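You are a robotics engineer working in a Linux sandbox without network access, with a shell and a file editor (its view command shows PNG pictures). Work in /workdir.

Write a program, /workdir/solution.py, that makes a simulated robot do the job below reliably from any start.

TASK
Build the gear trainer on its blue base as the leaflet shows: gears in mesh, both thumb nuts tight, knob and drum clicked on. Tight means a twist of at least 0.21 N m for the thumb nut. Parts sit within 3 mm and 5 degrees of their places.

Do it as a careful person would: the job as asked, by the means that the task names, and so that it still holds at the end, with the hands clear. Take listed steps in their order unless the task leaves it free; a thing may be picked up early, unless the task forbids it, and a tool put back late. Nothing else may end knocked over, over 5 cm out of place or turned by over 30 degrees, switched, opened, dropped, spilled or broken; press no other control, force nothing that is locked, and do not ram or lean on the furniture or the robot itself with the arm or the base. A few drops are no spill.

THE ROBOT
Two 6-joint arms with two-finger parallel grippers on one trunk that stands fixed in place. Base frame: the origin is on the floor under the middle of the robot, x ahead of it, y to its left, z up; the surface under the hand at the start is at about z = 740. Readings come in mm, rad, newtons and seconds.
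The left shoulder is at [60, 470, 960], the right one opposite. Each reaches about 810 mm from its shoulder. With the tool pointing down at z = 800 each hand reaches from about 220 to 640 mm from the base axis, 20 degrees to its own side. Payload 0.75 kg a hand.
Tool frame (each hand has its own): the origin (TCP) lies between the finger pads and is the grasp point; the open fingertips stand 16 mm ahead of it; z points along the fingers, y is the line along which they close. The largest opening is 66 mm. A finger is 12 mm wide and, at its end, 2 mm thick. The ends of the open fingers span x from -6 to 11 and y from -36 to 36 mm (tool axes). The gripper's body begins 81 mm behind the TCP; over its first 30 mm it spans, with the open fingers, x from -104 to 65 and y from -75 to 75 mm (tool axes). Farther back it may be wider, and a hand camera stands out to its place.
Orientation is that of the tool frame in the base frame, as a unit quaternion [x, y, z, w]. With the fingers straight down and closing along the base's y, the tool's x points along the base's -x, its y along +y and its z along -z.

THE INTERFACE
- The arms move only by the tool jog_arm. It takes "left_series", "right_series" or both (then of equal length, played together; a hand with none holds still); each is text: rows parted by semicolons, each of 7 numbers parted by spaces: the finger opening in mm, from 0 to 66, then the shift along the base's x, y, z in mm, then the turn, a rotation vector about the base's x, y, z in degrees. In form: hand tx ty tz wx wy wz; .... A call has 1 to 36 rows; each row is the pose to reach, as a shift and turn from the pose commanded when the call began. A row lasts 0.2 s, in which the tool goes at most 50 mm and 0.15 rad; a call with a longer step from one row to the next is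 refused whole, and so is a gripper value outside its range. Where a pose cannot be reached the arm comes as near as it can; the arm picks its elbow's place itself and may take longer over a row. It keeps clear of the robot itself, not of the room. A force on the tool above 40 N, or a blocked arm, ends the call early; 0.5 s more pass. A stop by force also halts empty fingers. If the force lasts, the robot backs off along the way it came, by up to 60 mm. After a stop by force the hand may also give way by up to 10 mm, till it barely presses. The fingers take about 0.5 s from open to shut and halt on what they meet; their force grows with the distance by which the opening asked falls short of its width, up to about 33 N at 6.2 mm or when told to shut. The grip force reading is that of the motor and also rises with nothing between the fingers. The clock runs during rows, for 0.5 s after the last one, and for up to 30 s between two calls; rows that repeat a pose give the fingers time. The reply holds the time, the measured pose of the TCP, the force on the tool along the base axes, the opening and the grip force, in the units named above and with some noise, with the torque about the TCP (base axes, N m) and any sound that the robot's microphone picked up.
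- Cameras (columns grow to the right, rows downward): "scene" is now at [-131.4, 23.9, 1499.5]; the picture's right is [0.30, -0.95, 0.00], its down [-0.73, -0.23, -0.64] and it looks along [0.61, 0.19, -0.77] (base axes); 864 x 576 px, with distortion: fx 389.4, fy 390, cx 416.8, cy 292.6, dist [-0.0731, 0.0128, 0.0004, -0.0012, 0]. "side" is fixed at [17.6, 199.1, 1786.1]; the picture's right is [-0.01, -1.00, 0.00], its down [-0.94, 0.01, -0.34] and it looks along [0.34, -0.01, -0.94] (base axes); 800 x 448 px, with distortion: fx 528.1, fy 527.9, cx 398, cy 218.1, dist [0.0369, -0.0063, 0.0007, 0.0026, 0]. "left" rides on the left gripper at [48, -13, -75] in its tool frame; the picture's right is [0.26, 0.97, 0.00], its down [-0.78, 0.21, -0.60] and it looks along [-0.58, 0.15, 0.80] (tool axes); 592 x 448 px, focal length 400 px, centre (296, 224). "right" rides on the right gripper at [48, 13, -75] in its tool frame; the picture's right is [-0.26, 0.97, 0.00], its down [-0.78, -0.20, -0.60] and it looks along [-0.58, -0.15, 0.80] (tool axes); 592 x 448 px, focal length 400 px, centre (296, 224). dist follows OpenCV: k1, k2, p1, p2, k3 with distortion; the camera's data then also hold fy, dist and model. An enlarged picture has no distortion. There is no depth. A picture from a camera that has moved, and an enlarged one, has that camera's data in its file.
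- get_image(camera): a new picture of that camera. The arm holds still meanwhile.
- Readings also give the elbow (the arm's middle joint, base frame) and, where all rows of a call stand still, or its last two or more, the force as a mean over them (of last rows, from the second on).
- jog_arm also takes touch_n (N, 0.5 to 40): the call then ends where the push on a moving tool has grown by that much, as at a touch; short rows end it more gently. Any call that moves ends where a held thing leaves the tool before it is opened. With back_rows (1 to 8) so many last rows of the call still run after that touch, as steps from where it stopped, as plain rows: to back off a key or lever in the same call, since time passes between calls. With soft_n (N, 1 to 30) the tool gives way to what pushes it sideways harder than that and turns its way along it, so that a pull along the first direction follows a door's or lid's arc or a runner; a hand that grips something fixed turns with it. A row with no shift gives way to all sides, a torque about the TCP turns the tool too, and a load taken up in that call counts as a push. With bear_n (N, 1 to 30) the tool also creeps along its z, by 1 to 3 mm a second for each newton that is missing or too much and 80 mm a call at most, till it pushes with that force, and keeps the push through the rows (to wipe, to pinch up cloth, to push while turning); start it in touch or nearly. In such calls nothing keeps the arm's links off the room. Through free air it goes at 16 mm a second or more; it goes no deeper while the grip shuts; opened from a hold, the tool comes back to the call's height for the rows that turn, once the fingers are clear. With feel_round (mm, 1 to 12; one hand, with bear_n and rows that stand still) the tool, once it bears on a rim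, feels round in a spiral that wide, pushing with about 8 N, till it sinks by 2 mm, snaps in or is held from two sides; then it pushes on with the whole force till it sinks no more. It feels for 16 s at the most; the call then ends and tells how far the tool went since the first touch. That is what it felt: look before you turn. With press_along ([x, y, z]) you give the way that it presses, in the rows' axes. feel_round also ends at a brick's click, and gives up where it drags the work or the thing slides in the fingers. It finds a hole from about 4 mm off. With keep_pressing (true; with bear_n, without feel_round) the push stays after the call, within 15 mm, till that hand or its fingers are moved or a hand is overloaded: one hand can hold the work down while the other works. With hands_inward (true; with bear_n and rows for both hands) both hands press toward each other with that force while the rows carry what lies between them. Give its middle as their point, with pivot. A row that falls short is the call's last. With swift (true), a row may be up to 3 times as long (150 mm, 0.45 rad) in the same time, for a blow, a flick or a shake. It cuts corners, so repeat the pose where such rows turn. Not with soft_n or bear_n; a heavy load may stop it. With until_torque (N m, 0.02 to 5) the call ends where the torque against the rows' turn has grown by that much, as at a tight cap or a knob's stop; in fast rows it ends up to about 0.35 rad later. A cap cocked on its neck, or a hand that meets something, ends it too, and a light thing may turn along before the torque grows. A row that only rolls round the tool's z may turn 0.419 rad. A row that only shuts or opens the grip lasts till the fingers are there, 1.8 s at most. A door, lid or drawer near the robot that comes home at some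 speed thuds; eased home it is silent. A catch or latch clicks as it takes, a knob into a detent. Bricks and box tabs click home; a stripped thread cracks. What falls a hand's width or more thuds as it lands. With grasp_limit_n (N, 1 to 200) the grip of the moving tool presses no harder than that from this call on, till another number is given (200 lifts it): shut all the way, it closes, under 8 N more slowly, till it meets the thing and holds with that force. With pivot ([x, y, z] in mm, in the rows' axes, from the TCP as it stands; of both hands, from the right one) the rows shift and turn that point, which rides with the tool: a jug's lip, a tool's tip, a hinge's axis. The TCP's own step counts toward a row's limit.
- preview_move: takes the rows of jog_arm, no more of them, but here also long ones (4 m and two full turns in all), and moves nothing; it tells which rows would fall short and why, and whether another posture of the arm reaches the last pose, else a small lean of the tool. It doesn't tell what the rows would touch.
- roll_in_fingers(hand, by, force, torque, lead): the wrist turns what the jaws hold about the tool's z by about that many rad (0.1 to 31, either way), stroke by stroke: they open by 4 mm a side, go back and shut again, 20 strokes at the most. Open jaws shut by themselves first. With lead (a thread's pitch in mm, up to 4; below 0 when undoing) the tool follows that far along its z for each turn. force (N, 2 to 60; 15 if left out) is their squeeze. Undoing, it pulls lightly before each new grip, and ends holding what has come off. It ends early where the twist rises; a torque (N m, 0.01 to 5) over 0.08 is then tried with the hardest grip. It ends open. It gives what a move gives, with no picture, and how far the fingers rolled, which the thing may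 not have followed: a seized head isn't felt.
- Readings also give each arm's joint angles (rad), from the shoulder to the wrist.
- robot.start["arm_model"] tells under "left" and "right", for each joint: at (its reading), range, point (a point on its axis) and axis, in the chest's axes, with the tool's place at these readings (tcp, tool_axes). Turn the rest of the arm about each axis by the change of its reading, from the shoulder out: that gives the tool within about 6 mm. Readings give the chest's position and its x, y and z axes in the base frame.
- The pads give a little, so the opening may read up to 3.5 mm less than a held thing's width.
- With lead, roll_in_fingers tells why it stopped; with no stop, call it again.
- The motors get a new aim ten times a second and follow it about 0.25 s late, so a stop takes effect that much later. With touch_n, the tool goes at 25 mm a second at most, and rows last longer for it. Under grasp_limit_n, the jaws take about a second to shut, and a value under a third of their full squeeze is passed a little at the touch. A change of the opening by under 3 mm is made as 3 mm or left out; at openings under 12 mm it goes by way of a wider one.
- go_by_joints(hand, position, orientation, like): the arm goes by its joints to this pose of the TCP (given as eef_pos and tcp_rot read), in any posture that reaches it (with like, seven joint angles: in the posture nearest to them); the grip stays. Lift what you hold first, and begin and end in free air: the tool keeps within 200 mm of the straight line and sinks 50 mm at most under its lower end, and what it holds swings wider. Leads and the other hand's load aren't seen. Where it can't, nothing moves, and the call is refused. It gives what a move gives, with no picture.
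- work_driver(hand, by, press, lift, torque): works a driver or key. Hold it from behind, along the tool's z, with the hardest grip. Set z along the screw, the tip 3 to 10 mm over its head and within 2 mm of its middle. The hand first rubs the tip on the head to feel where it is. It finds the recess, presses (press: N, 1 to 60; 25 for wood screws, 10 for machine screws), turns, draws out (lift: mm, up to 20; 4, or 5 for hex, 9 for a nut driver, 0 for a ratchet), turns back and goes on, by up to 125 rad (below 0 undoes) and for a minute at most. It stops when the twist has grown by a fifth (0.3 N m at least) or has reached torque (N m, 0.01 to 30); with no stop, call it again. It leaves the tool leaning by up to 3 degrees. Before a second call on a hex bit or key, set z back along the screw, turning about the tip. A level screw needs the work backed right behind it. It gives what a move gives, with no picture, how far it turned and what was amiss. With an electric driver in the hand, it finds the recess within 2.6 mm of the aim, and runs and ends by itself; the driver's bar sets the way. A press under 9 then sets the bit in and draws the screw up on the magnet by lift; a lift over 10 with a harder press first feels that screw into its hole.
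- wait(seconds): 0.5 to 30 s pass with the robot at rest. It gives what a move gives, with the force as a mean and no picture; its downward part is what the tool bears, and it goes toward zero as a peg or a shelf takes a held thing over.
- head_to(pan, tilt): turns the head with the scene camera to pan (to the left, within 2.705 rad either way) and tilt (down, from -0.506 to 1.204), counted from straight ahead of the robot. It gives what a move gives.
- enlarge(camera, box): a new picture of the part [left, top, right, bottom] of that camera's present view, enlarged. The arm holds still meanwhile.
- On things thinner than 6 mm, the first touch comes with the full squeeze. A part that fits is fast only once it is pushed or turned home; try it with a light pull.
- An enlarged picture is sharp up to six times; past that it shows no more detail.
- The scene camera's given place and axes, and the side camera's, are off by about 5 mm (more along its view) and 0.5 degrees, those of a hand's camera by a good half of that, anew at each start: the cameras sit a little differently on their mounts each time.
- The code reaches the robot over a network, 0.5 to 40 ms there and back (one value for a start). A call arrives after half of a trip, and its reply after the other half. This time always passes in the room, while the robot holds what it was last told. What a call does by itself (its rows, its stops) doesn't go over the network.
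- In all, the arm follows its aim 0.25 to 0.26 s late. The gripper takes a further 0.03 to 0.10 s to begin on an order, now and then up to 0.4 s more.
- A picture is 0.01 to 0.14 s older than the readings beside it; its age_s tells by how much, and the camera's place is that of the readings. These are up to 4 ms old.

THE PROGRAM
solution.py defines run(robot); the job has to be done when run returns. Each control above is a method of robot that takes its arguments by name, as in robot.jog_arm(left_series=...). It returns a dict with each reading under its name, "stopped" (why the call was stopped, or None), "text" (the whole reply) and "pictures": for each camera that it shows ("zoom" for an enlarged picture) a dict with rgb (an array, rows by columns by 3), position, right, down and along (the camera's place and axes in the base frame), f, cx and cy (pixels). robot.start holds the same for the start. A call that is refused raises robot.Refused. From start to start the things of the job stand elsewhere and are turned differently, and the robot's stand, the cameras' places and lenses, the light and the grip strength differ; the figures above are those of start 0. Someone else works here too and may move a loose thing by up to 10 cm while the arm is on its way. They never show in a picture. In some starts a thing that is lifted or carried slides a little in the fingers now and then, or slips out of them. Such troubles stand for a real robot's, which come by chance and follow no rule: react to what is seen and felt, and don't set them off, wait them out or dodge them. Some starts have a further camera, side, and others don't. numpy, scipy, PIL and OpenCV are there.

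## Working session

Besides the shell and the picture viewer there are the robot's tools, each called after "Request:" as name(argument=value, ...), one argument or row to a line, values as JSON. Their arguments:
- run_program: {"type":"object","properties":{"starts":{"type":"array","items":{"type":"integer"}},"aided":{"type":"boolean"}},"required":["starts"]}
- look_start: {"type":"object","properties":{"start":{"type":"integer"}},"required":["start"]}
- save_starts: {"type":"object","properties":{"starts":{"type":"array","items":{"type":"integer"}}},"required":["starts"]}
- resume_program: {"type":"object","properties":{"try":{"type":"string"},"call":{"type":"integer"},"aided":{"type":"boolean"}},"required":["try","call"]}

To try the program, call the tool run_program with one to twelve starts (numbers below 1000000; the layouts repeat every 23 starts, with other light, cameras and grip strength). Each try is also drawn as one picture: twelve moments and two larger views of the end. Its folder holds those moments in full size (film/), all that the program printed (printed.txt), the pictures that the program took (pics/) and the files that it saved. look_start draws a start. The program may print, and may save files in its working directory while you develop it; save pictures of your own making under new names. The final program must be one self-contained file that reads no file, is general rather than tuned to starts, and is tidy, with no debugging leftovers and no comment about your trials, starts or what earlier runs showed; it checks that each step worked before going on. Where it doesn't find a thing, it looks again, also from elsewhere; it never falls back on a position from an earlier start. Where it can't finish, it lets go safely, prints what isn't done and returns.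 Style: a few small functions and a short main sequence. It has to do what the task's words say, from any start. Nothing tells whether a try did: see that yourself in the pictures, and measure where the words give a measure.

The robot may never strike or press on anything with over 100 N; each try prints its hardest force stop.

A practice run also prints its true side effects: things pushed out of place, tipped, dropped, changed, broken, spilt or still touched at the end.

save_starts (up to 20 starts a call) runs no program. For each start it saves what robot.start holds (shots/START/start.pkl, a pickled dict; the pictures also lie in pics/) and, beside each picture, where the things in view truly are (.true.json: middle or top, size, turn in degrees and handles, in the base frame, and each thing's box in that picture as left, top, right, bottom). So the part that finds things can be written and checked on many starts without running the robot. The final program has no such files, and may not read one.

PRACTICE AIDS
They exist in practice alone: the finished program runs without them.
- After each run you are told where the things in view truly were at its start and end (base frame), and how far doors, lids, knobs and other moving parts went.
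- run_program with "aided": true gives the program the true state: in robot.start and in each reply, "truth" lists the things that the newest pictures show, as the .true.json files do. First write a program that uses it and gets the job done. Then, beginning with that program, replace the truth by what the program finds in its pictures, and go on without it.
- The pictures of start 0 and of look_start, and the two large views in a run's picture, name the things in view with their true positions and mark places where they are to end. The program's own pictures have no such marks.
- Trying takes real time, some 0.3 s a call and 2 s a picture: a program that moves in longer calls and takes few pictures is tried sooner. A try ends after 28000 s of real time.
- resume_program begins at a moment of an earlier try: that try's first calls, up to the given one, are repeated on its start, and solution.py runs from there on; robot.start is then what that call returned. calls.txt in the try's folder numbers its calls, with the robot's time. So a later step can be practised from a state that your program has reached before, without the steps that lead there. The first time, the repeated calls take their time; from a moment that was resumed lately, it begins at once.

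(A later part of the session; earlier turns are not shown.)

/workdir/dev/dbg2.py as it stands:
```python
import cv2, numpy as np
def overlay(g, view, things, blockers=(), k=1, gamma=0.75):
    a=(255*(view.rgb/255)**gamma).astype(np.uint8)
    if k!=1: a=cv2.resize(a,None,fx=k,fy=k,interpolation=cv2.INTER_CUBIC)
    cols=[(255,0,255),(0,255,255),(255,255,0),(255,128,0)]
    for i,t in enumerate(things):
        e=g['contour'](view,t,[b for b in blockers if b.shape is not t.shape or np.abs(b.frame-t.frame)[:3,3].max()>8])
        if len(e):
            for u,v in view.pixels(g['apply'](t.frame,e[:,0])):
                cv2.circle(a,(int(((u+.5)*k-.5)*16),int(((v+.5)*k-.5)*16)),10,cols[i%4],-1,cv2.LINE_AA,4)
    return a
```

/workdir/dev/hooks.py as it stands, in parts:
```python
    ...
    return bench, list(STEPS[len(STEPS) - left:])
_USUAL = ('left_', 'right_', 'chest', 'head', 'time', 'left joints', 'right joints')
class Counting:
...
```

Request:
run_program(
  starts=[2,3,0],
)

```text
start 2: the program ran to its end; ended at 1770 s after 849 calls; force stops 1, the hardest at 58 N; side effects: gt nut is still touched; picture: runs/017_start2/film.png
truly, at the start (base frame, mm): brass bush middle [416.0, 200.0, 748.0], turned -61.0 degrees; brass bush middle [257.0, 416.0, 748.0], turned 90.0 degrees; brass bush middle [484.0, 241.0, 748.0], turned 59.0 degrees; brass bush middle [286.0, 270.0, 748.0], turned 35.0 degrees; brass bush middle [540.0, 44.0, 748.0], turned 55.0 degrees; brass bush middle [358.0, -38.0, 748.0], turned -80.0 degrees; red gear shaft middle [683.0, 296.0, 782.0], turned -129.0 degrees; white gear shaft middle [585.0, 180.0, 776.0], turned 15.0 degrees; green gear shaft middle [491.0, 439.0, 782.0], turned -29.0 degrees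; bearing bridge middle [296.0, 116.0, 745.0], turned -64.0 degrees; spacer pillar middle [556.0, -68.0, 762.0], turned 38.0 degrees; spacer pillar middle [506.0, -55.0, 762.0], turned -77.0 degrees; thumb nut middle [300.0, -265.0, 747.0], turned 47.0 degrees; thumb nut middle [463.0, -103.0, 747.0], turned -4.0 degrees; hand knob middle [297.0, -104.0, 748.0], turned 37.0 degrees; output drum middle [450.0, -242.0, 748.0], turned 8.0 degrees
truly, at the end (base frame, mm): brass bush middle [447.0, 108.0, 757.0], turned -37.0 degrees; brass bush middle [447.0, 108.0, 811.0], turned -6.0 degrees; brass bush middle [447.0, 60.0, 757.0], turned 45.0 degrees; brass bush middle [447.0, 60.0, 811.0], turned 154.0 degrees; brass bush middle [447.0, 12.0, 811.0], turned 69.0 degrees; brass bush middle [447.0, 12.0, 757.0], turned -66.0 degrees; red gear shaft middle [447.0, 108.0, 792.0], turned 169.0 degrees; white gear shaft middle [447.0, 60.0, 786.0], turned 9.0 degrees; green gear shaft middle [447.0, 12.0, 792.0], turned -96.0 degrees; bearing bridge middle [447.0, 60.0, 806.0], turned -90.0 degrees; spacer pillar middle [447.0, -44.0, 780.0], turned 42.0 degrees; spacer pillar middle [447.0, 164.0, 780.0], turned -23.0 degrees; thumb nut middle [447.0, 164.0, 818.0], turned 110.0 degrees; thumb nut middle [278.0, 522.0, 988.0], turned 47.0 degrees; hand knob middle [297.0, -104.0, 748.0], turned 37.0 degrees; output drum middle [450.0, -242.0, 748.0], turned 8.0 degrees
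Trying again: the thumb nut slipped out of the fingers
Trying again: the thumb nut doesn't go in
Trying again: the thumb nut doesn't go in
Trying again: the thumb nut doesn't go in
Trying again: the thumb nut doesn't go in
Trying again: the thumb nut doesn't go in
Not finished, as the thumb nut doesn't go in. Still to fit: thumb nut, thumb nut, knob, drum

start 3: the program ran to its end; ended at 1557 s after 666 calls; force stops 1, the hardest at 50 N; side effects: none; picture: runs/017_start3/film.png
truly, at the start (base frame, mm): brass bush middle [271.0, 302.0, 748.0], turned -65.0 degrees; brass bush middle [305.0, 433.0, 748.0], turned -118.0 degrees; brass bush middle [231.0, 50.0, 748.0], turned -100.0 degrees; brass bush middle [617.0, 256.0, 748.0], turned 46.0 degrees; brass bush middle [295.0, 360.0, 748.0], turned -35.0 degrees; brass bush middle [556.0, 186.0, 748.0], turned -20.0 degrees; red gear shaft middle [384.0, 244.0, 782.0], turned 178.0 degrees; white gear shaft middle [576.0, 112.0, 776.0], turned 106.0 degrees; green gear shaft middle [483.0, 442.0, 782.0], turned -164.0 degrees; bearing bridge middle [580.0, -72.0, 745.0], turned -87.0 degrees; spacer pillar middle [505.0, -327.0, 762.0], turned -176.0 degrees; spacer pillar middle [546.0, -223.0, 762.0], turned -84.0 degrees; thumb nut middle [336.0, -142.0, 747.0], turned 73.0 degrees; thumb nut middle [284.0, 147.0, 747.0], turned -143.0 degrees; hand knob middle [349.0, -265.0, 748.0], turned 22.0 degrees; output drum middle [463.0, -203.0, 748.0], turned -76.0 degrees
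truly, at the end (base frame, mm): brass bush middle [447.0, 108.0, 757.0], turned -86.0 degrees; brass bush middle [447.0, 12.0, 811.0], turned -53.0 degrees; brass bush middle [447.0, 60.0, 811.0], turned 15.0 degrees; brass bush middle [447.0, 12.0, 757.0], turned 23.0 degrees; brass bush middle [447.0, 108.0, 811.0], turned -85.0 degrees; brass bush middle [447.0, 60.0, 757.0], turned -39.0 degrees; red gear shaft middle [447.0, 108.0, 792.0], turned 165.0 degrees; white gear shaft middle [447.0, 60.0, 786.0], turned 98.0 degrees; green gear shaft middle [447.0, 12.0, 792.0], turned 121.0 degrees; bearing bridge middle [447.0, 60.0, 806.0], turned -90.0 degrees; spacer pillar middle [447.0, 164.0, 780.0], turned -96.0 degrees; spacer pillar middle [447.0, -44.0, 780.0], turned -64.0 degrees; thumb nut middle [447.0, -44.0, 818.0], turned 144.0 degrees; thumb nut middle [447.0, 164.0, 818.0], turned -119.0 degrees; hand knob middle [349.0, -265.0, 748.0], turned 22.0 degrees; output drum middle [463.0, -203.0, 748.0], turned -76.0 degrees
Trying again: the thumb nut slipped out of the fingers
Trying again: the thumb nut isn't where it was
Trying again: the thumb nut isn't where it was
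Trying again: the thumb nut isn't where it was
Trying again: the thumb nut isn't where it was
Trying again: the thumb nut isn't where it was
Not finished, as the thumb nut isn't where it was. Still to fit: thumb nut, knob, drum

start 0: the program ran to its end; ended at 1319 s after 631 calls; force stops 0; side effects: none; picture: runs/017_start0/film.png
truly, at the start (base frame, mm): brass bush middle [346.0, 116.0, 748.0], turned -64.0 degrees; brass bush middle [357.0, 585.0, 748.0], turned 105.0 degrees; brass bush middle [256.0, 364.0, 748.0], turned -83.0 degrees; brass bush middle [583.0, 382.0, 748.0], turned 131.0 degrees; brass bush middle [362.0, 168.0, 748.0], turned 103.0 degrees; brass bush middle [713.0, 482.0, 748.0], turned -30.0 degrees; red gear shaft middle [290.0, 456.0, 782.0], turned -151.0 degrees; white gear shaft middle [336.0, 300.0, 776.0], turned 109.0 degrees; green gear shaft middle [473.0, 373.0, 782.0], turned -105.0 degrees; bearing bridge middle [578.0, 159.0, 745.0], turned -98.0 degrees; spacer pillar middle [484.0, -102.0, 762.0], turned -17.0 degrees; spacer pillar middle [424.0, -59.0, 762.0], turned 155.0 degrees; thumb nut middle [285.0, -9.0, 747.0], turned -87.0 degrees; thumb nut middle [575.0, -24.0, 747.0], turned -147.0 degrees; hand knob middle [300.0, -184.0, 748.0], turned 111.0 degrees; output drum middle [431.0, -128.0, 748.0], turned 168.0 degrees
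truly, at the end (base frame, mm): brass bush middle [447.0, 208.0, 757.0], turned -49.0 degrees; brass bush middle [447.0, 160.0, 811.0], turned 45.0 degrees; brass bush middle [261.0, 381.0, 751.0], turned -52.0 degrees; brass bush middle [447.0, 160.0, 757.0], turned 100.0 degrees; brass bush middle [447.0, 112.0, 757.0], turned 102.0 degrees; brass bush middle [447.0, 208.0, 811.0], turned 156.0 degrees; red gear shaft middle [447.0, 208.0, 792.0], turned -177.0 degrees; white gear shaft middle [447.0, 160.0, 786.0], turned 106.0 degrees; green gear shaft middle [447.0, 112.0, 792.0], turned -137.0 degrees; bearing bridge middle [447.0, 160.0, 806.0], turned 90.0 degrees; spacer pillar middle [447.0, 56.0, 780.0], turned -26.0 degrees; spacer pillar middle [447.0, 264.0, 780.0], turned 21.0 degrees; thumb nut middle [285.0, -9.0, 747.0], turned -87.0 degrees; thumb nut middle [575.0, -24.0, 747.0], turned -147.0 degrees; hand knob middle [300.0, -184.0, 748.0], turned 111.0 degrees; output drum middle [431.0, -128.0, 748.0], turned 168.0 degrees
Trying again: the bush slipped out of the fingers
Trying again: the bush doesn't go in
Trying again: the bush isn't where it was
Trying again: the bush isn't where it was
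Trying again: no bush is to be found
Trying again: no bush is to be found
Trying again: no bush is to be found
Trying again: no bush is to be found
Trying again: no bush is to be found
Not finished, as no bush is to be found. Still to fit: bush, thumb nut, thumb nut, knob, drum
```

```bash
cd /workdir; cat > dev/lg.sh <<'E'
#!/bin/bash
# lg.sh RUN [from] [to] [all]
f=$(ls -d /workdir/runs/$1*|head -1)/log.txt
awk -v a=${2:-0} -v b=${3:-99999} '{n=substr($1,2)+0; if(n>=a&&n<=b)print}' $f | if [ -z "$4" ]; then grep -v '^  '; else cat; fi | sed -E 's/ +/ /g; s/\[ /[/g; s/\. / /g; s/\.\]/]/g; s/-0( |\])/0\1/g' | cut -c1-230
E
chmod +x dev/lg.sh; for s in 2 3 0; do echo == $s; dev/lg.sh 017_start$s | grep -E "LEG|DONE|NOT HOME|TROUBLE|WAIT|END|CRASH" | cut -c1-130 | head -60; done | grep -v DONE | head -90
```

```text
== 2
c28 t68 LEG bush 0 [497.7 237.1 750.9] tilt 0.20 left 0.07 last lean -5.13 slack 18
c48 t110 LEG bush 48.00 [429.4 197.1 750.9] tilt 0.20 left 0.03 last lean -0.20 slack 18
c67 t144 LEG bush -48.00 [368.1 -41 750.9] tilt 0.16 left 0.57 last lean -15.08 slack 18
c96 t193 LEG white gear 0 [597.9 175.1 769.6] tilt 0.11 left 0.57 last lean -14.94 slack 18
c118 t230 LEG red gear 48.00 [699 291 763] tilt 0.28 left 2.66 last lean -19.80 slack 18
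c140 t264 LEG green gear -48.00 [506.2 435 778.9] tilt 0.41 left 0.61 last lean -14.70 slack 18
c161 t303 LEG pillar 104.00 [516.3 -58.9 761.5] tilt 0.10 right 10.59 [305 -16.8 740 ] lean -15.07 slack 18
c179 t346 LEG pillar 104.00 [305 -16.8 761.5] tilt 0.00 left 0.00 last lean -0.00 slack 18
c204 t396 LEG pillar -104.00 [566.6 -72.9 761.4] tilt 0.25 right 1.93 last lean -15.25 slack 18
c229 t449 LEG bridge 0 [307.1 113.5 749.7] tilt 0.89 left 0.61 last lean 0.89 slack 18
c249 t490 LEG bush 0 [299.6 268.4 750.9] tilt 0.22 left 0.65 last lean -4.78 slack 18
c269 t527 LEG bush 48.00 [271.5 414.8 750.9] tilt 0.22 left 0.56 last lean 9.89 slack 18
c290 t565 LEG bush -48.00 [551.6 39.8 750.9] tilt 0.24 left 2.51 last lean -20.07 slack 18
c314 t602 LEG thumb nut 104.00 [307.2 -267.3 746.6] tilt 0.04 right 10.04 [305 -16.8 740 ] lean 5.02 slack 18
c332 t646 LEG thumb nut 104.00 [305 -16.8 746.6] tilt 0.00 left 0.00 last lean -0.00 slack 18
c426 t923 TROUBLE the thumb nut slipped out of the fingers
c449 t982 LEG thumb nut 104.00 [472.4 -106.4 746.6] tilt 0.06 right 10.05 [305 -16.8 740 ] lean -0.06 slack 18
c466 t1025 LEG thumb nut 104.00 [305 -16.8 746.6] tilt 0.00 left 0.00 last lean -0.00 slack 18
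c538 t1172 TROUBLE the thumb nut doesn't go in
c547 t1187 LEG thumb nut 104.00 [305 -16.8 746.6] tilt 0.00 left 0.00 last lean 0.00 slack 18
c617 t1322 TROUBLE the thumb nut doesn't go in
c626 t1338 LEG thumb nut 104.00 [305 -16.8 746.6] tilt 0.00 left 0.00 last lean 0.00 slack 18
c693 t1469 TROUBLE the thumb nut doesn't go in
c702 t1484 LEG thumb nut 104.00 [305 -16.8 746.6] tilt 0.00 left 0.00 last lean 0.00 slack 18
c771 t1617 TROUBLE the thumb nut doesn't go in
c780 t1632 LEG thumb nut 104.00 [575 208.2 746.6] tilt 0.00 left 0.29 last lean 0.00 slack 18
c848 t1763 TROUBLE the thumb nut doesn't go in
c849 t1770 END real 1796.67 cpu 102.82
== 3
c28 t64 LEG bush 0 [560.9 189.5 750.9] tilt 0.24 left 0.17 last lean -5.17 slack 18
c50 t111 LEG bush 48.00 [274.6 304.6 750.9] tilt 0.15 left 0.10 last lean 4.97 slack 18
c68 t143 LEG bush -48.00 [621.3 259.7 750.9] tilt 0.21 left 0.59 last lean -15.13 slack 18
c86 t173 LEG white gear 0 [579.6 115.8 769.5] tilt 0.17 left 1.37 last lean -14.93 slack 18
c119 t228 LEG red gear 48.00 [387.1 246.9 763.4] tilt 0.19 left 0.00 last lean -0.19 slack 18
c149 t276 LEG green gear -48.00 [486.2 445.2 779 ] tilt 0.40 left 0.63 last lean -14.68 slack 18
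c169 t313 LEG pillar 104.00 [510.2 -323.9 761.4] tilt 0.16 right 10.00 [260 31.6 740 ] lean -0.16 slack 18
c187 t355 LEG pillar 104.00 [260 31.6 761.5] tilt 0.00 left 0.00 last lean 0.00 slack 18
c212 t406 LEG pillar -104.00 [551.5 -219.5 761.4] tilt 0.18 right 0.22 last lean -10.17 slack 18
c236 t453 LEG bridge 0 [584.9 -68.4 750 ] tilt 0.11 right 11.85 last lean 39.94 slack 18
c258 t496 LEG bush 0 [234.3 52.9 750.9] tilt 0.02 left 0.43 last lean -4.98 slack 18
c282 t549 LEG bush 48.00 [298.5 362.9 750.9] tilt 0.13 left 0.26 last lean 4.95 slack 18
c303 t584 LEG bush -48.00 [308.6 436.3 750.9] tilt 0.19 left 1.20 last lean -14.82 slack 18
c328 t627 LEG thumb nut 104.00 [287.4 149.6 746.6] tilt 0.02 left 0.00 last lean 0.02 slack 18
c419 t866 LEG thumb nut -104.00 [339.4 -138.4 746.6] tilt 0.04 right 1.73 last lean 0.04 slack 18
c525 t1164 TROUBLE the thumb nut slipped out of the fingers
c548 t1221 LEG thumb nut -104.00 [404.8 70.7 771.9] tilt 95.97 right 18.24 [260 -148.4 740 ] lean -50.97 slack 18
c552 t1240 TROUBLE the thumb nut isn't where it was
c576 t1298 LEG thumb nut -104.00 [404.6 71.3 771.9] tilt 94.65 right 18.18 [260 -148.4 740 ] lean -49.65 slack 18
c580 t1317 TROUBLE the thumb nut isn't where it was
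c604 t1376 LEG thumb nut -104.00 [404.4 71.7 771.9] tilt 96.35 right 18.30 [260 -148.4 740 ] lean -51.35 slack 18
c608 t1394 TROUBLE the thumb nut isn't where it was
c632 t1452 LEG thumb nut -104.00 [404.9 70.9 771.9] tilt 94.39 left 18.03 [395 -103.4 740 ] lean 54.39 slack 18
c636 t1468 TROUBLE the thumb nut isn't where it was
c660 t1530 LEG thumb nut -104.00 [405.7 70.9 771.9] tilt 94.60 right 18.18 [260 -148.4 740 ] lean -49.60 slack 18
c664 t1548 TROUBLE the thumb nut isn't where it was
c666 t1557 END real 1384.61 cpu 88.90
== 0
c27 t62 LEG bush 0 [588.9 380.3 750.9] tilt 0.14 left 0.00 last lean -0.14 slack 18
c50 t107 LEG bush 48.00 [351.5 113.9 750.9] tilt 0.07 left 0.00 last lean 0.07 slack 18
c68 t137 LEG bush -48.00 [367.6 165.4 750.9] tilt 0.13 left 0.00 last lean -0.13 slack 18
c87 t169 LEG white gear 0 [340.3 297.3 770 ] tilt 0.28 left 0.00 last lean -0.28 slack 18
c108 t202 LEG red gear 48.00 [295 453.2 763.3] tilt 0.30 left 0.00 last lean 0.30 slack 18
c127 t233 LEG green gear -48.00 [478.3 371 778.4] tilt 0.28 left 0.00 last lean 0.28 slack 18
c147 t265 LEG pillar 104.00 [430.4 -61.2 761.4] tilt 0.12 left 2.09 last lean 25.04 slack 18
c209 t388 LEG pillar -104.00 [490.7 -104.3 761.4] tilt 0.18 right 2.97 last lean -20.00 slack 18
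c237 t441 LEG bridge 0 [584.1 156.9 750.1] tilt 0.31 left 1.87 last lean 20.07 slack 18
c265 t503 LEG bush 0 [361.9 582.5 750.9] tilt 0.21 left 0.05 last lean 4.79 slack 18
c284 t537 LEG bush 48.00 [261.5 361.1 750.9] tilt 0.11 left 0.23 last lean 9.99 slack 18
c292 t553 TROUBLE the bush slipped out of the fingers
c325 t636 LEG bush 48.00 [719.8 480.8 750.9] tilt 0.19 left 2.47 last lean 25.12 slack 18
c414 t818 TROUBLE the bush doesn't go in
c431 t840 LEG bush 48.00 [260 348.9 750.9] tilt 0.00 left 0.27 last lean 10.00 slack 18
c435 t852 TROUBLE the bush isn't where it was
c442 t858 LEG bush 48.00 [339.9 315.7 750.9] tilt 0.15 left 0.05 last lean 4.97 slack 18
c463 t895 LEG bush -48.00 [259.3 373.2 752.9] tilt 89.45 left 20.72 [575 293 753] lean 15.55 slack 18
c465 t903 TROUBLE the bush isn't where it was
c498 t986 TROUBLE no bush is to be found
c531 t1068 TROUBLE no bush is to be found
c564 t1150 TROUBLE no bush is to be found
c597 t1232 TROUBLE no bush is to be found
c630 t1314 TROUBLE no bush is to be found
c631 t1319 END real 1350.58 cpu 76.18
```

```bash
cd /workdir && dev/lg.sh 017_start3 | grep -E "stroke|tighten|nut seen|TEXT|DONE|NOT HOME" | cut -c1-200 | tail -75
```

```text
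c526 t1171 TEXT stops so far: 1, the hardest at 50 N
c533 t1178 TEXT stops so far: 1, the hardest at 50 N
c535 t1182 TEXT stops so far: 1, the hardest at 50 N
c537 t1187 TEXT stops so far: 1, the hardest at 50 N
c538 t1192 TEXT stops so far: 1, the hardest at 50 N
c540 t1198 TEXT stops so far: 1, the hardest at 50 N
c541 t1202 TEXT stops so far: 1, the hardest at 50 N
c543 t1207 TEXT stops so far: 1, the hardest at 50 N
c544 t1211 TEXT stops so far: 1, the hardest at 50 N
c546 t1216 TEXT stops so far: 1, the hardest at 50 N
c547 t1221 TEXT stops so far: 1, the hardest at 50 N
c549 t1231 TEXT stops so far: 1, the hardest at 50 N
c550 t1239 TEXT stops so far: 1, the hardest at 50 N
c551 t1240 TEXT stops so far: 1, the hardest at 50 N
c553 t1248 TEXT stops so far: 1, the hardest at 50 N
c554 t1249 TEXT stops so far: 1, the hardest at 50 N
c561 t1256 TEXT stops so far: 1, the hardest at 50 N
c563 t1259 TEXT stops so far: 1, the hardest at 50 N
c565 t1264 TEXT stops so far: 1, the hardest at 50 N
c566 t1270 TEXT stops so far: 1, the hardest at 50 N
c568 t1275 TEXT stops so far: 1, the hardest at 50 N
c569 t1280 TEXT stops so far: 1, the hardest at 50 N
c571 t1284 TEXT stops so far: 1, the hardest at 50 N
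c572 t1288 TEXT stops so far: 1, the hardest at 50 N
c574 t1293 TEXT stops so far: 1, the hardest at 50 N
c575 t1298 TEXT stops so far: 1, the hardest at 50 N
c577 t1308 TEXT stops so far: 1, the hardest at 50 N
c578 t1316 TEXT stops so far: 1, the hardest at 50 N
c579 t1317 TEXT stops so far: 1, the hardest at 50 N
c581 t1325 TEXT stops so far: 1, the hardest at 50 N
c582 t1326 TEXT stops so far: 1, the hardest at 50 N
c589 t1333 TEXT stops so far: 1, the hardest at 50 N
c591 t1336 TEXT stops so far: 1, the hardest at 50 N
c593 t1341 TEXT stops so far: 1, the hardest at 50 N
c594 t1347 TEXT stops so far: 1, the hardest at 50 N
c596 t1352 TEXT stops so far: 1, the hardest at 50 N
c597 t1357 TEXT stops so far: 1, the hardest at 50 N
c599 t1361 TEXT stops so far: 1, the hardest at 50 N
c600 t1366 TEXT stops so far: 1, the hardest at 50 N
c602 t1370 TEXT stops so far: 1, the hardest at 50 N
c603 t1376 TEXT stops so far: 1, the hardest at 50 N
c605 t1385 TEXT stops so far: 1, the hardest at 50 N
c606 t1393 TEXT stops so far: 1, the hardest at 50 N
c607 t1394 TEXT stops so far: 1, the hardest at 50 N
c609 t1402 TEXT stops so far: 1, the hardest at 50 N
c610 t1402 TEXT stops so far: 1, the hardest at 50 N
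c617 t1409 TEXT stops so far: 1, the hardest at 50 N
c619 t1412 TEXT stops so far: 1, the hardest at 50 N
c621 t1418 TEXT stops so far: 1, the hardest at 50 N
c622 t1423 TEXT stops so far: 1, the hardest at 50 N
c624 t1429 TEXT stops so far: 1, the hardest at 50 N
c625 t1433 TEXT stops so far: 1, the hardest at 50 N
c627 t1438 TEXT stops so far: 1, the hardest at 50 N
c628 t1442 TEXT stops so far: 1, the hardest at 50 N
c630 t1447 TEXT stops so far: 1, the hardest at 50 N
c631 t1452 TEXT stops so far: 1, the hardest at 50 N
c633 t1464 TEXT stops so far: 1, the hardest at 50 N
c635 t1468 TEXT stops so far: 1, the hardest at 50 N
c637 t1476 TEXT stops so far: 1, the hardest at 50 N
c638 t1479 TEXT stops so far: 1, the hardest at 50 N
c645 t1487 TEXT stops so far: 1, the hardest at 50 N
c647 t1490 TEXT stops so far: 1, the hardest at 50 N
c649 t1495 TEXT stops so far: 1, the hardest at 50 N
c650 t1500 TEXT stops so far: 1, the hardest at 50 N
c652 t1506 TEXT stops so far: 1, the hardest at 50 N
c653 t1510 TEXT stops so far: 1, the hardest at 50 N
c655 t1515 TEXT stops so far: 1, the hardest at 50 N
c656 t1520 TEXT stops so far: 1, the hardest at 50 N
c658 t1524 TEXT stops so far: 1, the hardest at 50 N
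c659 t1530 TEXT stops so far: 1, the hardest at 50 N
c661 t1539 TEXT stops so far: 1, the hardest at 50 N
c662 t1547 TEXT stops so far: 1, the hardest at 50 N
c663 t1548 TEXT stops so far: 1, the hardest at 50 N
c665 t1556 TEXT stops so far: 1, the hardest at 50 N
c666 t1557 TEXT stops so far: 1, the hardest at 50 N
```

```bash
cd /workdir && sed -i "s/'left joints', 'right joints')/'left joints', 'right joints', 'stops so far')/" dev/hooks.py; sed -i "s/| sed -E 's\/ +\/ \/g;/| grep -v 'stops so far' | sed -E 's\/ +\/ \/g;/" dev/lg.sh; dev/lg.sh 017_start3 328 526 | grep -E "sink|stroke|tighten|nut seen|TEXT|DONE|NOT HOME" | cut -c1-170; echo; dev/lg.sh 017_start2 332 426 | grep -E "sink|stroke|tighten|nut seen|TEXT|DONE|NOT HOME" | cut -c1-170 | tail -14
```

```text
c328 t627 DONE bush 0.72
c343 t654 sink aim -3 at [0.4 0.2 0.2 0 -0.1 0 ] F [0.6 0.4 8.8]
c344 t660 stroke 0 sweep 155.56 turned -156.48 height 7.19 T [-17 -7 11] F [-6.9 4.9 4.3] 
c349 t673 nut seen at 7.27
c354 t689 stroke 1 sweep 310.91 turned -310.25 height 5.25 T [27 24 6] F [11.1 -9.3 0.4] 
c359 t702 nut seen at 5.92
c363 t716 stroke 2 sweep 309.11 turned -308.50 height 4.36 T [3 2 -2] F [7.8 -6.7 -3.6] 
c368 t729 nut seen at 4.80
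c375 t747 stroke 3 sweep 309.81 turned -309.04 height 3.40 T [-18 -16 2] F [3.2 -2.9 -5 ] 
c380 t760 nut seen at 3.65
c385 t778 stroke 4 sweep 309.63 turned -309.06 height 2.22 T [15 12 -2] F [4.8 -4.2 -0.5] 
c390 t791 nut seen at 2.52
c394 t804 stroke 5 sweep 309.46 turned -309.16 height 0.84 T [-9 -10 0] F [4.4 -3.7 -4.3] 
c399 t817 nut seen at 1.40
c403 t830 stroke 6 sweep 310.43 turned -309.91 height 0.33 T [-2 35 7] F [12.3 -9.5 -2.1] 
c408 t843 nut seen at 0.50
c412 t859 TEXT stopped in row 4 (left hand): the torque grew by the amount asked; the commanded pose is now the measured one
c412 t859 stroke 7 sweep 309.83 turned -252.32 height -1.39 T [15 4 -16] F [-2.6 2.2 -0.6] stopped in row 4 (left hand): the torque grew by the amount asked; the commande
c413 t860 tighten -252.32 T [12 -12 8] -1.39 [448.5 165.3 829.9]
c414 t861 tighten -252.33 T [19 31 24] -1.39 [448.6 165.3 829.9]
c415 t862 tighten -252.52 T [14 37 41] -1.40 [448.6 165.3 829.9]
c419 t866 DONE thumb nut 0.31
c436 t904 sink aim -3 at [0.1 0.2 -0.3 0 0.1 0.1] F [-4 -5.7 6.4]
c437 t911 stroke 0 sweep 230.47 turned 232.00 height 6.23 T [16 -29 14] F [-14.3 -14.6 1.5] 
c442 t924 nut seen at 5.86
c448 t943 stroke 1 sweep 309.69 turned 309.20 height 4.77 T [14 -24 11] F [-2.3 -1.8 -7.5] 
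c453 t956 nut seen at 2.94
c459 t978 stroke 2 sweep 309.22 turned 308.60 height 1.87 T [-16 42 5] F [15.7 16.7 0.5] 
c464 t990 nut seen at 3.74
c471 t1012 stroke 3 sweep 309.29 turned 308.40 height 2.53 T [9 -1 5] F [7.7 9.5 0.3] 
c476 t1025 nut seen at 2.87
c482 t1045 stroke 4 sweep 309.17 turned 308.28 height 1.48 T [9 -21 10] F [1.7 1.7 -5.7] 
c487 t1058 nut seen at 1.21
c493 t1079 stroke 5 sweep 309.61 turned 308.58 height -0.55 T [8 -22 7] F [10.3 11.5 -0.2] 
c498 t1092 nut seen at 1.07
c503 t1108 stroke 6 sweep 309.19 turned 308.43 height -0.06 T [-11 2 8] F [2.6 1.8 -7.8] 
c508 t1121 nut seen at -0.58
c514 t1137 stroke 7 sweep 309.58 turned 308.20 height -1.32 T [-10 -1 14] F [12.6 12 -4.7] 
c519 t1150 nut seen at -0.58
c525 t1164 TEXT stopped in row 20 (right hand): the force on the tool passed its limit at 50 N (the readings are from after the stop); the commanded pose is now the measu

c367 t752 stroke 2 sweep 309.29 turned -308.49 height 4.75 T [31 14 -1] F [6.9 -6.3 -1.8] 
c372 t766 nut seen at 4.98
c376 t781 stroke 3 sweep 309.52 turned -309.20 height 3.70 T [20 26 4] F [7.7 -7.6 -1.1] 
c381 t795 nut seen at 3.81
c386 t810 stroke 4 sweep 309.29 turned -308.63 height 2.35 T [11 1 0] F [4.4 -3.4 -7 ] 
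c391 t824 nut seen at 2.74
c395 t837 stroke 5 sweep 309.91 turned -309.34 height 1.74 T [47 6 -2] F [7.8 -6.8 -2.2] 
c400 t851 nut seen at 1.56
c407 t870 stroke 6 sweep 309.13 turned -308.18 height 0.29 T [-29 -16 5] F [4.5 -3.9 -7 ] 
c412 t884 nut seen at 0.86
c418 t902 stroke 7 sweep 309.01 turned -306.43 height -1.42 T [-6 -15 40] F [-16.6 10.3 6.7] 
c419 t904 TEXT stopped in row 3 (left hand): the held thing left the tool; the commanded pose is now the measured one
c423 t916 nut seen at -0.76
c426 t923 TEXT stopped in row 21 (left hand): the force on the tool passed its limit at 58 N (the readings are from after the stop); the commanded pose is now the measure
```

```bash
cd /workdir && dev/lg.sh 017_start3 499 526 all | cut -c1-220; echo; dev/lg.sh 017_start2 412 426 all | cut -c1-220
```

```text
 c499 t1094 move right free miss [0.5 -0.7 -2.3 0.1 -0.1 -0.3] q [1.1 1.9 -11.4 0.9 11.9 -3.5] hd [-1 1 1 1 -1 -1] F [-2.6 -3.4 2.2] gap 40.30 
 c500 t1095 move right free miss [0.8 -0.6 -0.6 -0.2 0.3 0 ] q [1.9 -8.2 13.9 -0.6 -11.9 1.7] hd [1 1 -1 1 1 -1] F [-13.3 -14.1 0 ] gap 40.30 
 c503 t1108 move right [0 0 0] miss [-0.3 -0.2 2 -0.2 -0.3 0.9] q [-2.5 6.6 -5.9 6.3 1.1 11.4] hd [1 -1 1 -1 -1 1] F [2.6 1.8 -7.8] gap 26.60 
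c503 t1108 stroke 6 sweep 309.19 turned 308.43 height -0.06 T [-11 2 8] F [2.6 1.8 -7.8] 
 c504 t1109 move right [0 0 0] miss [0.1 -0.1 -0.1 0.2 0 -0.2] q [0.8 2.6 -5.4 -1.6 5.1 -1.8] hd [1 -1 1 -1 -1 1] F [16.1 17.1 -3.8] gap 26.60 
 c507 t1121 move right free miss [0.1 0.1 0.5 0.3 -0.1 0.1] q [0.8 5.8 -9.5 -2.1 9 2.7] hd [-1 -1 1 1 -1 -1] F [14.6 17 -2.2] gap 39.50 
c508 t1121 sight right base span 2.68 rough 0.51 score 0.51 off [0.3 0.1 0 0 0 0 ] [ov163 n508]
c508 t1121 sight right thumb nut span 12.83 rough 0.37 score 0.58 off [-0.4 -0.4 -3 0 -0.2 0.1] [ov164 n508]
c508 t1121 nut seen at -0.58
 c509 t1122 move right free miss [-0.1 -0.7 -2.8 -0.6 0.3 0.1] q [-0.1 -12.4 14.8 2.4 -13.6 0.7] hd [1 1 1 -1 -1 1] F [-6.8 -7.6 2 ] gap 39.50 
 c510 t1124 move right free miss [0.1 1.6 1.6 0.1 -0.3 0.1] q [-2.7 1.3 2.9 2.8 1.8 -2 ] hd [1 -1 1 1 -1 1] F [14.9 17 -2.8] gap 39.50 
 c511 t1125 move right free miss [-0.5 0 -1.5 0.1 0 0.1] q [-0.4 1.6 -8.3 -0.7 7.9 0.9] hd [-1 1 1 1 -1 1] F [-4.1 -4.3 1.7] gap 39.50 
 c514 t1137 move right [0 0 0] miss [0.2 0.9 2.3 0 -0.3 1.3] q [-2.2 3.4 1.4 4.1 -0.8 18.9] hd [1 -1 1 1 -1 1] F [12.6 12 -4.7] gap 26.20 
c514 t1137 stroke 7 sweep 309.58 turned 308.20 height -1.32 T [-10 -1 14] F [12.6 12 -4.7] 
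 c515 t1138 move right [0 0 0] miss [-0.1 0 0 0 0 -0.2] q [-0.1 0.4 -0.7 0 0.3 -2.9] hd [1 -1 1 1 -1 1] F [4.1 4.9 -7.8] gap 26.20 
 c518 t1150 move right free miss [-1.2 -0.5 2.5 -0.1 0.2 -0.2] q [-0.6 5.4 -2.1 -1.1 -6.4 -4.7] hd [-1 -1 1 1 -1 -1] F [-0.1 -0.7 -4.2] gap 40.30 
c519 t1150 sight right base span 2.68 rough 0.46 score 0.51 off [0.2 0 0 0 0 0 ] [ov165 n519]
c519 t1150 sight right thumb nut span 12.83 rough 0.39 score 0.55 off [-0.4 -0.2 -2.6 0.1 -0.2 0 ] [ov166 n519]
c519 t1150 nut seen at -0.58
 c520 t1152 move right free miss [0.1 1.1 -0.7 0.3 -0.1 0.2] q [-0.3 0.3 -3 -3 8 3.5] hd [-1 1 1 1 -1 -1] F [0 0 4.2] gap 40.30 
 c521 t1153 move right free miss [0.2 -0.1 -2.1 -0.3 0.3 0.2] q [0.2 -11.2 14.7 0.5 -10.7 3.6] hd [-1 1 -1 -1 1 1] F [-4.1 -5.1 1.3] gap 40.30 
 c522 t1154 move right free miss [1.7 -0.1 -0.5 0 0 0.1] q [1.9 -6.6 11.3 0.9 -4.6 3.2] hd [-1 -1 1 -1 -1 1] F [15.7 16.2 -3.3] gap 40.30 
 c523 t1155 move right free miss [0.9 0.1 -0.4 0 -0.2 0.1] q [0.2 -2.4 3.4 2.1 0.6 1.3] hd [1 -1 1 -1 -1 1] F [16.4 17.6 -3.6] gap 40.30 
c525 t1164 TEXT stopped in row 20 (right hand): the force on the tool passed its limit at 50 N (the readings are from after the stop); the commanded pose is now the measured one
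c525 t1164 TROUBLE the thumb nut slipped out of the fingers
c525 t1164 CHECKPOINT 13 cpu 53.30
 c526 t1171 move right free miss [-3.1 2.2 -3.1 0 -0.2 0.2] q [-6 12.4 -20.8 -0.2 12.5 -2 ] hd [-1 -1 1 -1 -1 -1] F [7.8 -1.4 1.7] gap 0.00 

c412 t884 sight left base span 2.59 rough 0.58 score 0.57 off [0.2 0 -0.1 0 0 0 ] [ov143 n412]
c412 t884 sight left thumb nut span 12.82 rough 0.55 score 0.62 off [-0.4 0.1 0.6 0 0 0 ] [ov144 n412]
c412 t884 nut seen at 0.86
 c413 t886 move left free miss [-0.4 -1.2 0.7 0.1 -0.1 0.1] q [-3.7 0.5 1.8 3.1 -1.4 -6.7] hd [1 1 1 1 -1 1] F [1.2 -1 4.5] gap 39.60 
 c414 t887 move left free miss [-0.8 -1 -0.4 0.2 0 0.1] q [-3.7 -1.2 0.7 2.9 -0.5 -6.7] hd [-1 1 1 1 -1 -1] F [1.7 -2.1 4.2] gap 39.60 
 c415 t888 move left free miss [-0.6 -0.4 -0.3 -0.2 0 0.1] q [-0.2 1.3 -3.4 -3.5 3.8 -0.2] hd [-1 -1 1 1 -1 -1] F [5.7 -5.5 -4.4] gap 39.60 
 c418 t902 move left [0 0 0] miss [-15.3 2.9 0.9 1.2 2.4 1.8] q [-10.6 15.7 -25.7 -13.3 -35.2 -35.9] hd [-1 -1 1 1 -1 -1] F [-16.6 10.3 6.7] gap 17.70 
c418 t902 stroke 7 sweep 309.01 turned -306.43 height -1.42 T [-6 -15 40] F [-16.6 10.3 6.7] 
c419 t904 TEXT stopped in row 3 (left hand): the held thing left the tool; the commanded pose is now the measured one
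 c419 t904 move left [0 0 0] miss [-5.9 0.8 -1.4 0 0.7 0.1] q [-3.1 7.3 -19.2 -9.5 3 -0.4] hd [-1 -1 1 1 -1 -1] F [5.2 -4.6 0.5] gap 0.00 stopped in row 3 (left hand): the held thing left the tool; the commanded pose is 
 c422 t916 move left free miss [-0.7 0.4 -1.2 0.2 -0.5 -0.4] q [-3.4 3.6 -11 8.4 12.1 0.5] hd [1 -1 1 -1 -1 1] F [10.7 -8.4 -3.9] gap 39.90 
c423 t916 sight left base span 2.57 rough 0.57 score 0.59 off [0.1 0 -0.1 0 0 0 ] [ov145 n423]
c423 t916 sight left thumb nut span 12.82 rough 0.51 score 0.54 off [-0.5 0.5 1.7 -0.4 -0.3 0 ] [ov146 n423]
c423 t916 nut seen at -0.76
 c424 t917 move left free miss [0.6 -0.2 -0.8 0.3 0.1 0.2] q [-0.6 -6.1 8.2 3.1 -7.1 -6.3] hd [-1 1 -1 1 -1 1] F [-9.4 6.7 1.1] gap 39.90 
c426 t923 TEXT stopped in row 21 (left hand): the force on the tool passed its limit at 58 N (the readings are from after the stop); the commanded pose is now the measured one
c426 t923 TROUBLE the thumb nut slipped out of the fingers
c426 t923 CHECKPOINT 12 cpu 58.81
```

```bash
cd /workdir && dev/lg.sh 017_start0 147 209 | grep -v "sight left base" | cut -c1-150 | head -50; echo; dev/lg.sh 017_start0 284 292 all | cut -c1-200
```

```text
c147 t265 sight left green gear span 12.81 rough 0.61 score 0.77 off [0.1 -0.4 0.3 0.1 0.2 0.1] [ov060 n147]
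c147 t265 DONE green gear 0.46
c147 t265 CHECKPOINT 6 cpu 24.99
c147 t265 LEG pillar 104.00 [430.4 -61.2 761.4] tilt 0.12 left 2.09 last lean 25.04 slack 18
c149 t274 sight left pillar span 20 rough 0.34 score 0.69 off [-0.8 0.5 0 0 0 0 ] [ov061 n149]
c151 t277 sight left pillar span 5 rough 0.44 score 0.85 off [0.2 -0.3 -0.2 0 0.1 0 ] [ov062 n151]
c156 t283 gripped pillar gap 18.90 force 33.60 in tool [-11.3 0.9 39.9] planned [-10.6 0 39.6]
c159 t292 load left pillar first 0.74 score 0.74 off (tool) [-1.9 0.3 1.2 -0.2 -3.1 -1 ] [ov064 n159]
c161 t294 load left pillar first 0.63 score 0.63 off (tool) [-0.2 0 0.4 0 0.1 0.1] [ov066 n161]
c164 t297 sink aim 63.30 at [0.4 -0.4 68.1 -0.2 -0.2 -0.1] F [4.4 -2.4 13.5]
c165 t301 sink aim 63.30 at [2 -0.2 68.4 -0.4 -0.5 -0.4] F [15.3 -8.6 3.3]
c169 t310 load left pillar first 0.65 score 0.65 off (tool) [0 0 0.2 0 0.1 0.1] [ov068 n169]
c171 t312 load left pillar first 0.66 score 0.66 off (tool) [0 0 0.1 0 0.2 0.1] [ov070 n171]
c173 t314 sink aim 63.30 at [-0.5 -0.4 67.9 0 0.1 -0.1] F [8.3 -4.4 13.1]
c174 t319 sink aim 63.30 at [1.2 -0.3 68 -0.1 -0.1 -0.3] F [-2.9 1.8 7.7]
c178 t327 load left pillar first 0.79 score 0.79 off (tool) [-0.1 0.1 -0.1 -0.1 -0.5 -0.5] [ov072 n178]
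c180 t329 load left pillar first 0.67 score 0.67 off (tool) [0 0 0.1 0 0.1 0 ] [ov074 n180]
c184 t334 sink aim 63.30 at [1.8 -1.2 65 -0.3 -0.7 0 ] F [3.5 -1.5 3.5]
c185 t336 sink aim 52.30 at [2.4 -1.3 54.5 -0.3 -0.7 0.3] F [1.7 -2 4.2]
c186 t338 sink aim 41.30 at [2.6 -0.9 52.1 -0.3 -0.7 0.3] F [2.6 -0.2 16.3]
c187 t342 sink aim 41.30 at [2 -0.8 49.9 -0.2 -0.6 0.1] F [12.2 -6.3 5.3]
c191 t351 load left pillar first 0.65 score 0.65 off (tool) [0.3 0 0 0 -0.2 -0.1] [ov076 n191]
c193 t352 load left pillar first 0.68 score 0.68 off (tool) [0 0 0 0 0 0] [ov078 n193]
c195 t355 sink aim 63.30 at [-0.2 0 67.9 0.1 0.1 0 ] F [2.4 -1.8 12.1]
c196 t359 sink aim 63.30 at [2.2 -1.6 64 -0.4 -0.5 -0.2] F [18.7 -10 -2.8]
c197 t361 sink aim 52.30 at [2.5 -1.5 53.4 -0.4 -0.3 0.1] F [-3.4 2 3 ]
c198 t363 sink aim 41.30 at [2.7 -1.9 45.8 -0.4 -0.6 0.3] F [4.3 -2 8.2]
c199 t367 sink aim 41.30 at [2.1 -1.6 42.9 -0.3 -0.5 -0.1] F [18.1 -10.1 -2 ]
c200 t369 sink aim 30.30 at [2.2 -1.6 36.4 0 -0.4 0.3] F [1.7 -0.2 10.7]
c201 t373 sink aim 30.30 at [1.3 -1.6 31.7 -0.1 0 -0.1] F [15.9 -9.1 -3.1]
c202 t375 sink aim 19.30 at [1.2 -0.9 21 0 -0.1 0.2] F [-6 1.8 4.1]
c203 t377 sink aim 8.30 at [1.2 -1.4 12.8 0 -0.1 0.3] F [0.7 -1.4 7.6]
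c204 t381 sink aim 8.30 at [1.1 -1.3 8.1 -0.1 -0.2 -0.3] F [9 -4.3 -7.5]
c205 t383 sink aim -3 at [1.6 -1.6 0.6 -0.2 -0.4 0.1] F [-7.9 3 8 ]
c209 t388 sight left pillar span 12.77 rough 0.57 score 0.64 off [-0.3 -0.1 -0.2 0.2 -0.4 0 ] [ov080 n209]
c209 t388 DONE pillar 0.33
c209 t388 CHECKPOINT 7 cpu 27.75
c209 t388 LEG pillar -104.00 [490.7 -104.3 761.4] tilt 0.18 right 2.97 last lean -20.00 slack 18

c284 t537 sight left base span 2.16 rough 0.81 score 0.86 off [-0.2 0 -0.1 0 0 0 ] [ov103 n284]
c284 t537 sight left bush span 12.80 rough 0.76 score 0.71 off [0.4 -0.2 -0.1 0 0.3 0 ] [ov104 n284]
c284 t537 DONE bush 0.40
c284 t537 CHECKPOINT 10 cpu 34.19
c284 t537 LEG bush 48.00 [261.5 361.1 750.9] tilt 0.11 left 0.23 last lean 9.99 slack 18
 c285 t543 move left free miss [0.5 -0.3 -0.4 -0.1 -0.1 0.1] q [1.3 -0.2 -0.3 -1.2 4 0.2] hd [-1 1 1 1 -1 -1] F [1.6 -1.9 3.8] gap 43.80 
c286 t543 sight left bush span 20 rough 0.76 score 0.75 off [0.6 0 0 0 0 0 ] [ov105 n286]
 c287 t546 move left free miss [-0.6 2 -1.1 0.3 0.1 -0.2] q [2.3 -2.6 -3.6 7.1 3 -0.9] hd [-1 1 1 -1 -1 -1] F [0.1 -0.7 4.3] gap 43.80 
c288 t546 sight left bush span 5 rough 0.76 score 0.69 off [0.3 0.5 -0.1 0 0 0 ] [ov106 n288]
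 c289 t548 move left free miss [-0.1 0.8 -0.3 0.1 0.1 -0.1] q [1.7 -1.1 -0.6 2.1 -0.3 1.9] hd [-1 1 1 1 -1 -1] F [1 -0.4 4.3] gap 43.80 
 c290 t549 move left free miss [-0.3 0.3 0 0 0 -0.1] q [-0.1 0.8 -1.7 1.4 1.2 0 ] hd [1 1 1 1 -1 1] F [2.5 -0.7 3.2] gap 43.80 
c291 t550 gripped bush gap 24.50 force 32.70 in tool [-0.2 -0.2 26.9] planned [0.1 0 27 ]
c292 t553 TEXT stopped in row 6 (left hand): the held thing left the tool; the commanded pose is now the measured one
c292 t553 TROUBLE the bush slipped out of the fingers
c292 t553 CHECKPOINT 10 cpu 35.65
```

```bash
cd /workdir && dev/lg.sh 017_start0 325 466 | grep -v "sight left base" | cut -c1-150 | awk 'NR<22 || NR>46'
```

```text
c325 t636 LEG bush 48.00 [719.8 480.8 750.9] tilt 0.19 left 2.47 last lean 25.12 slack 18
c329 t651 sight left bush span 20 rough 0.80 score 0.58 off [-0.2 -1.2 0 0 0 0 ] [ov107 n329]
c331 t655 sight left bush span 5 rough 0.80 score 0.68 off [-0.2 0.3 0 0 0 0 ] [ov108 n331]
c334 t659 gripped bush gap 24.80 force 33.20 in tool [-3.3 0.3 25.5] planned [-4.4 0 26.2]
c337 t669 load left bush first 0.73 score 0.73 off (tool) [0.5 0 -1.9 0 -0.4 -0.1] [ov110 n337]
c339 t671 load left bush first 0.71 score 0.71 off (tool) [0.2 0 -0.4 0 -0.1 -0.1] [ov112 n339]
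c341 t674 sink aim 29.00 at [0.3 -0.2 29.3 0.1 -0.2 0 ] F [3.2 -0.8 3.2]
c342 t675 sink aim 18.00 at [-0.1 -0.3 17.7 0 -0.1 0.1] F [2.9 -2.4 3.2]
c343 t677 sink aim 7.00 at [-0.1 -0.1 8 0 0 0.1] F [-0.9 1.5 5.7]
c344 t679 sink aim -3 at [0.8 -0.3 2.6 -0.1 0 0.2] F [-3.2 2.9 12.3]
c345 t683 sink aim -3 at [1 -0.6 3 -0.4 -0.2 -0.4] F [7.6 -4.3 -0.7]
c349 t693 load left bush first 0.70 score 0.70 off (tool) [0 0 -0.1 0 0 -0.1] [ov114 n349]
c351 t694 load left bush first 0.74 score 0.74 off (tool) [0 0 0 0 0 -0.1] [ov116 n351]
c355 t699 sink aim 29.00 at [0.6 -0.1 29.9 -0.2 -0.3 -0.1] F [2.2 -1.3 3.8]
c356 t701 sink aim 18.00 at [0.3 -0.1 18.5 0 -0.2 -0.1] F [-0.7 1.1 2.4]
c357 t703 sink aim 7.00 at [0.7 -0.3 8.5 -0.1 -0.3 0 ] F [1.5 -1.3 3.7]
c358 t704 sink aim -3 at [1 -0.3 2.9 -0.1 -0.3 0 ] F [-0.4 0.3 10.5]
c359 t708 sink aim -3 at [0.9 -0.4 3.1 -0.1 -0.3 -0.4] F [13.6 -8.8 1.6]
c363 t718 load left bush first 0.69 score 0.69 off (tool) [0 0 0 0 0 0] [ov118 n363]
c365 t720 load left bush first 0.70 score 0.70 off (tool) [0 0 0 0 0.1 -0.1] [ov120 n365]
c369 t724 sink aim 29.00 at [-0.3 -0.3 30.6 -0.1 0.1 -0.1] F [1.8 -0.8 4 ]
c412 t811 sink aim -3 at [1 1.2 3.7 -0.2 0.1 -0.2] F [12.3 -6.9 1.2]
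c414 t818 TROUBLE the bush doesn't go in
c414 t818 CHECKPOINT 10 cpu 43.31
c416 t824 load left bush first 0.67 score 0.67 off (tool) [0 0 0 0 0 0.1] [ov134 n416]
c418 t826 load left bush first 0.63 score 0.63 off (tool) [0 0 -0.1 0 0 -0.1] [ov136 n418]
c431 t840 LEG bush 48.00 [260 348.9 750.9] tilt 0.00 left 0.27 last lean 10.00 slack 18
c433 t848 sight left bush span 20 rough 0.78 score 0.58 off [0.5 -0.8 0 0 0 0 ] [ov137 n433]
c435 t852 sight left bush span 5 rough 0.01 score 0.02 off [0 0 0 0 0 0] [ov138 n435]
c435 t852 TROUBLE the bush isn't where it was
c435 t852 CHECKPOINT 10 cpu 46.62
c442 t858 LEG bush 48.00 [339.9 315.7 750.9] tilt 0.15 left 0.05 last lean 4.97 slack 18
c444 t868 sight left bush span 20 rough 0.76 score 0.71 off [0.6 0 0 0 0 0 ] [ov139 n444]
c446 t871 sight left bush span 5 rough 0.77 score 0.67 off [0.3 0.2 -0.1 0 0 0 ] [ov140 n446]
c449 t875 gripped bush gap 24.50 force 33.40 in tool [1 -0.3 26.9] planned [1.8 0 26.8]
c451 t880 load left bush first 0.68 score 0.68 off (tool) [0.2 0 -0.1 0 0.2 0 ] [ov142 n451]
c453 t881 load left bush first 0.76 score 0.76 off (tool) [-0.1 0 0.1 0 -0.2 0 ] [ov144 n453]
c456 t885 sink aim 29.00 at [0 0.3 28.6 0.2 0.1 -0.1] F [1.7 -1.9 3 ]
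c457 t887 sink aim 18.00 at [0.5 0.1 18.3 0.1 0.1 0 ] F [1.7 -0.8 3.2]
c458 t889 sink aim 7.00 at [0.1 -0.1 7.4 0.1 0.1 0 ] F [1.2 0.1 3.2]
c459 t890 sink aim -3 at [0.3 0.1 0.1 0.1 0 0 ] F [0.9 -1.3 12.6]
c463 t895 sight left bush span 12.78 rough 0.73 score 0.72 off [0.2 -0.2 -0.1 0.1 0.2 0 ] [ov146 n463]
c463 t895 DONE bush 0.31
c463 t895 CHECKPOINT 11 cpu 51.41
c463 t895 LEG bush -48.00 [259.3 373.2 752.9] tilt 89.45 left 20.72 [575 293 753] lean 15.55 slack 18
c465 t903 sight left bush span 20 rough 0.15 score 0.21 off [3.4 3.1 0 -0.1 0.2 1.1] [ov147 n465]
c465 t903 TROUBLE the bush isn't where it was
c465 t903 CHECKPOINT 11 cpu 54.96
```

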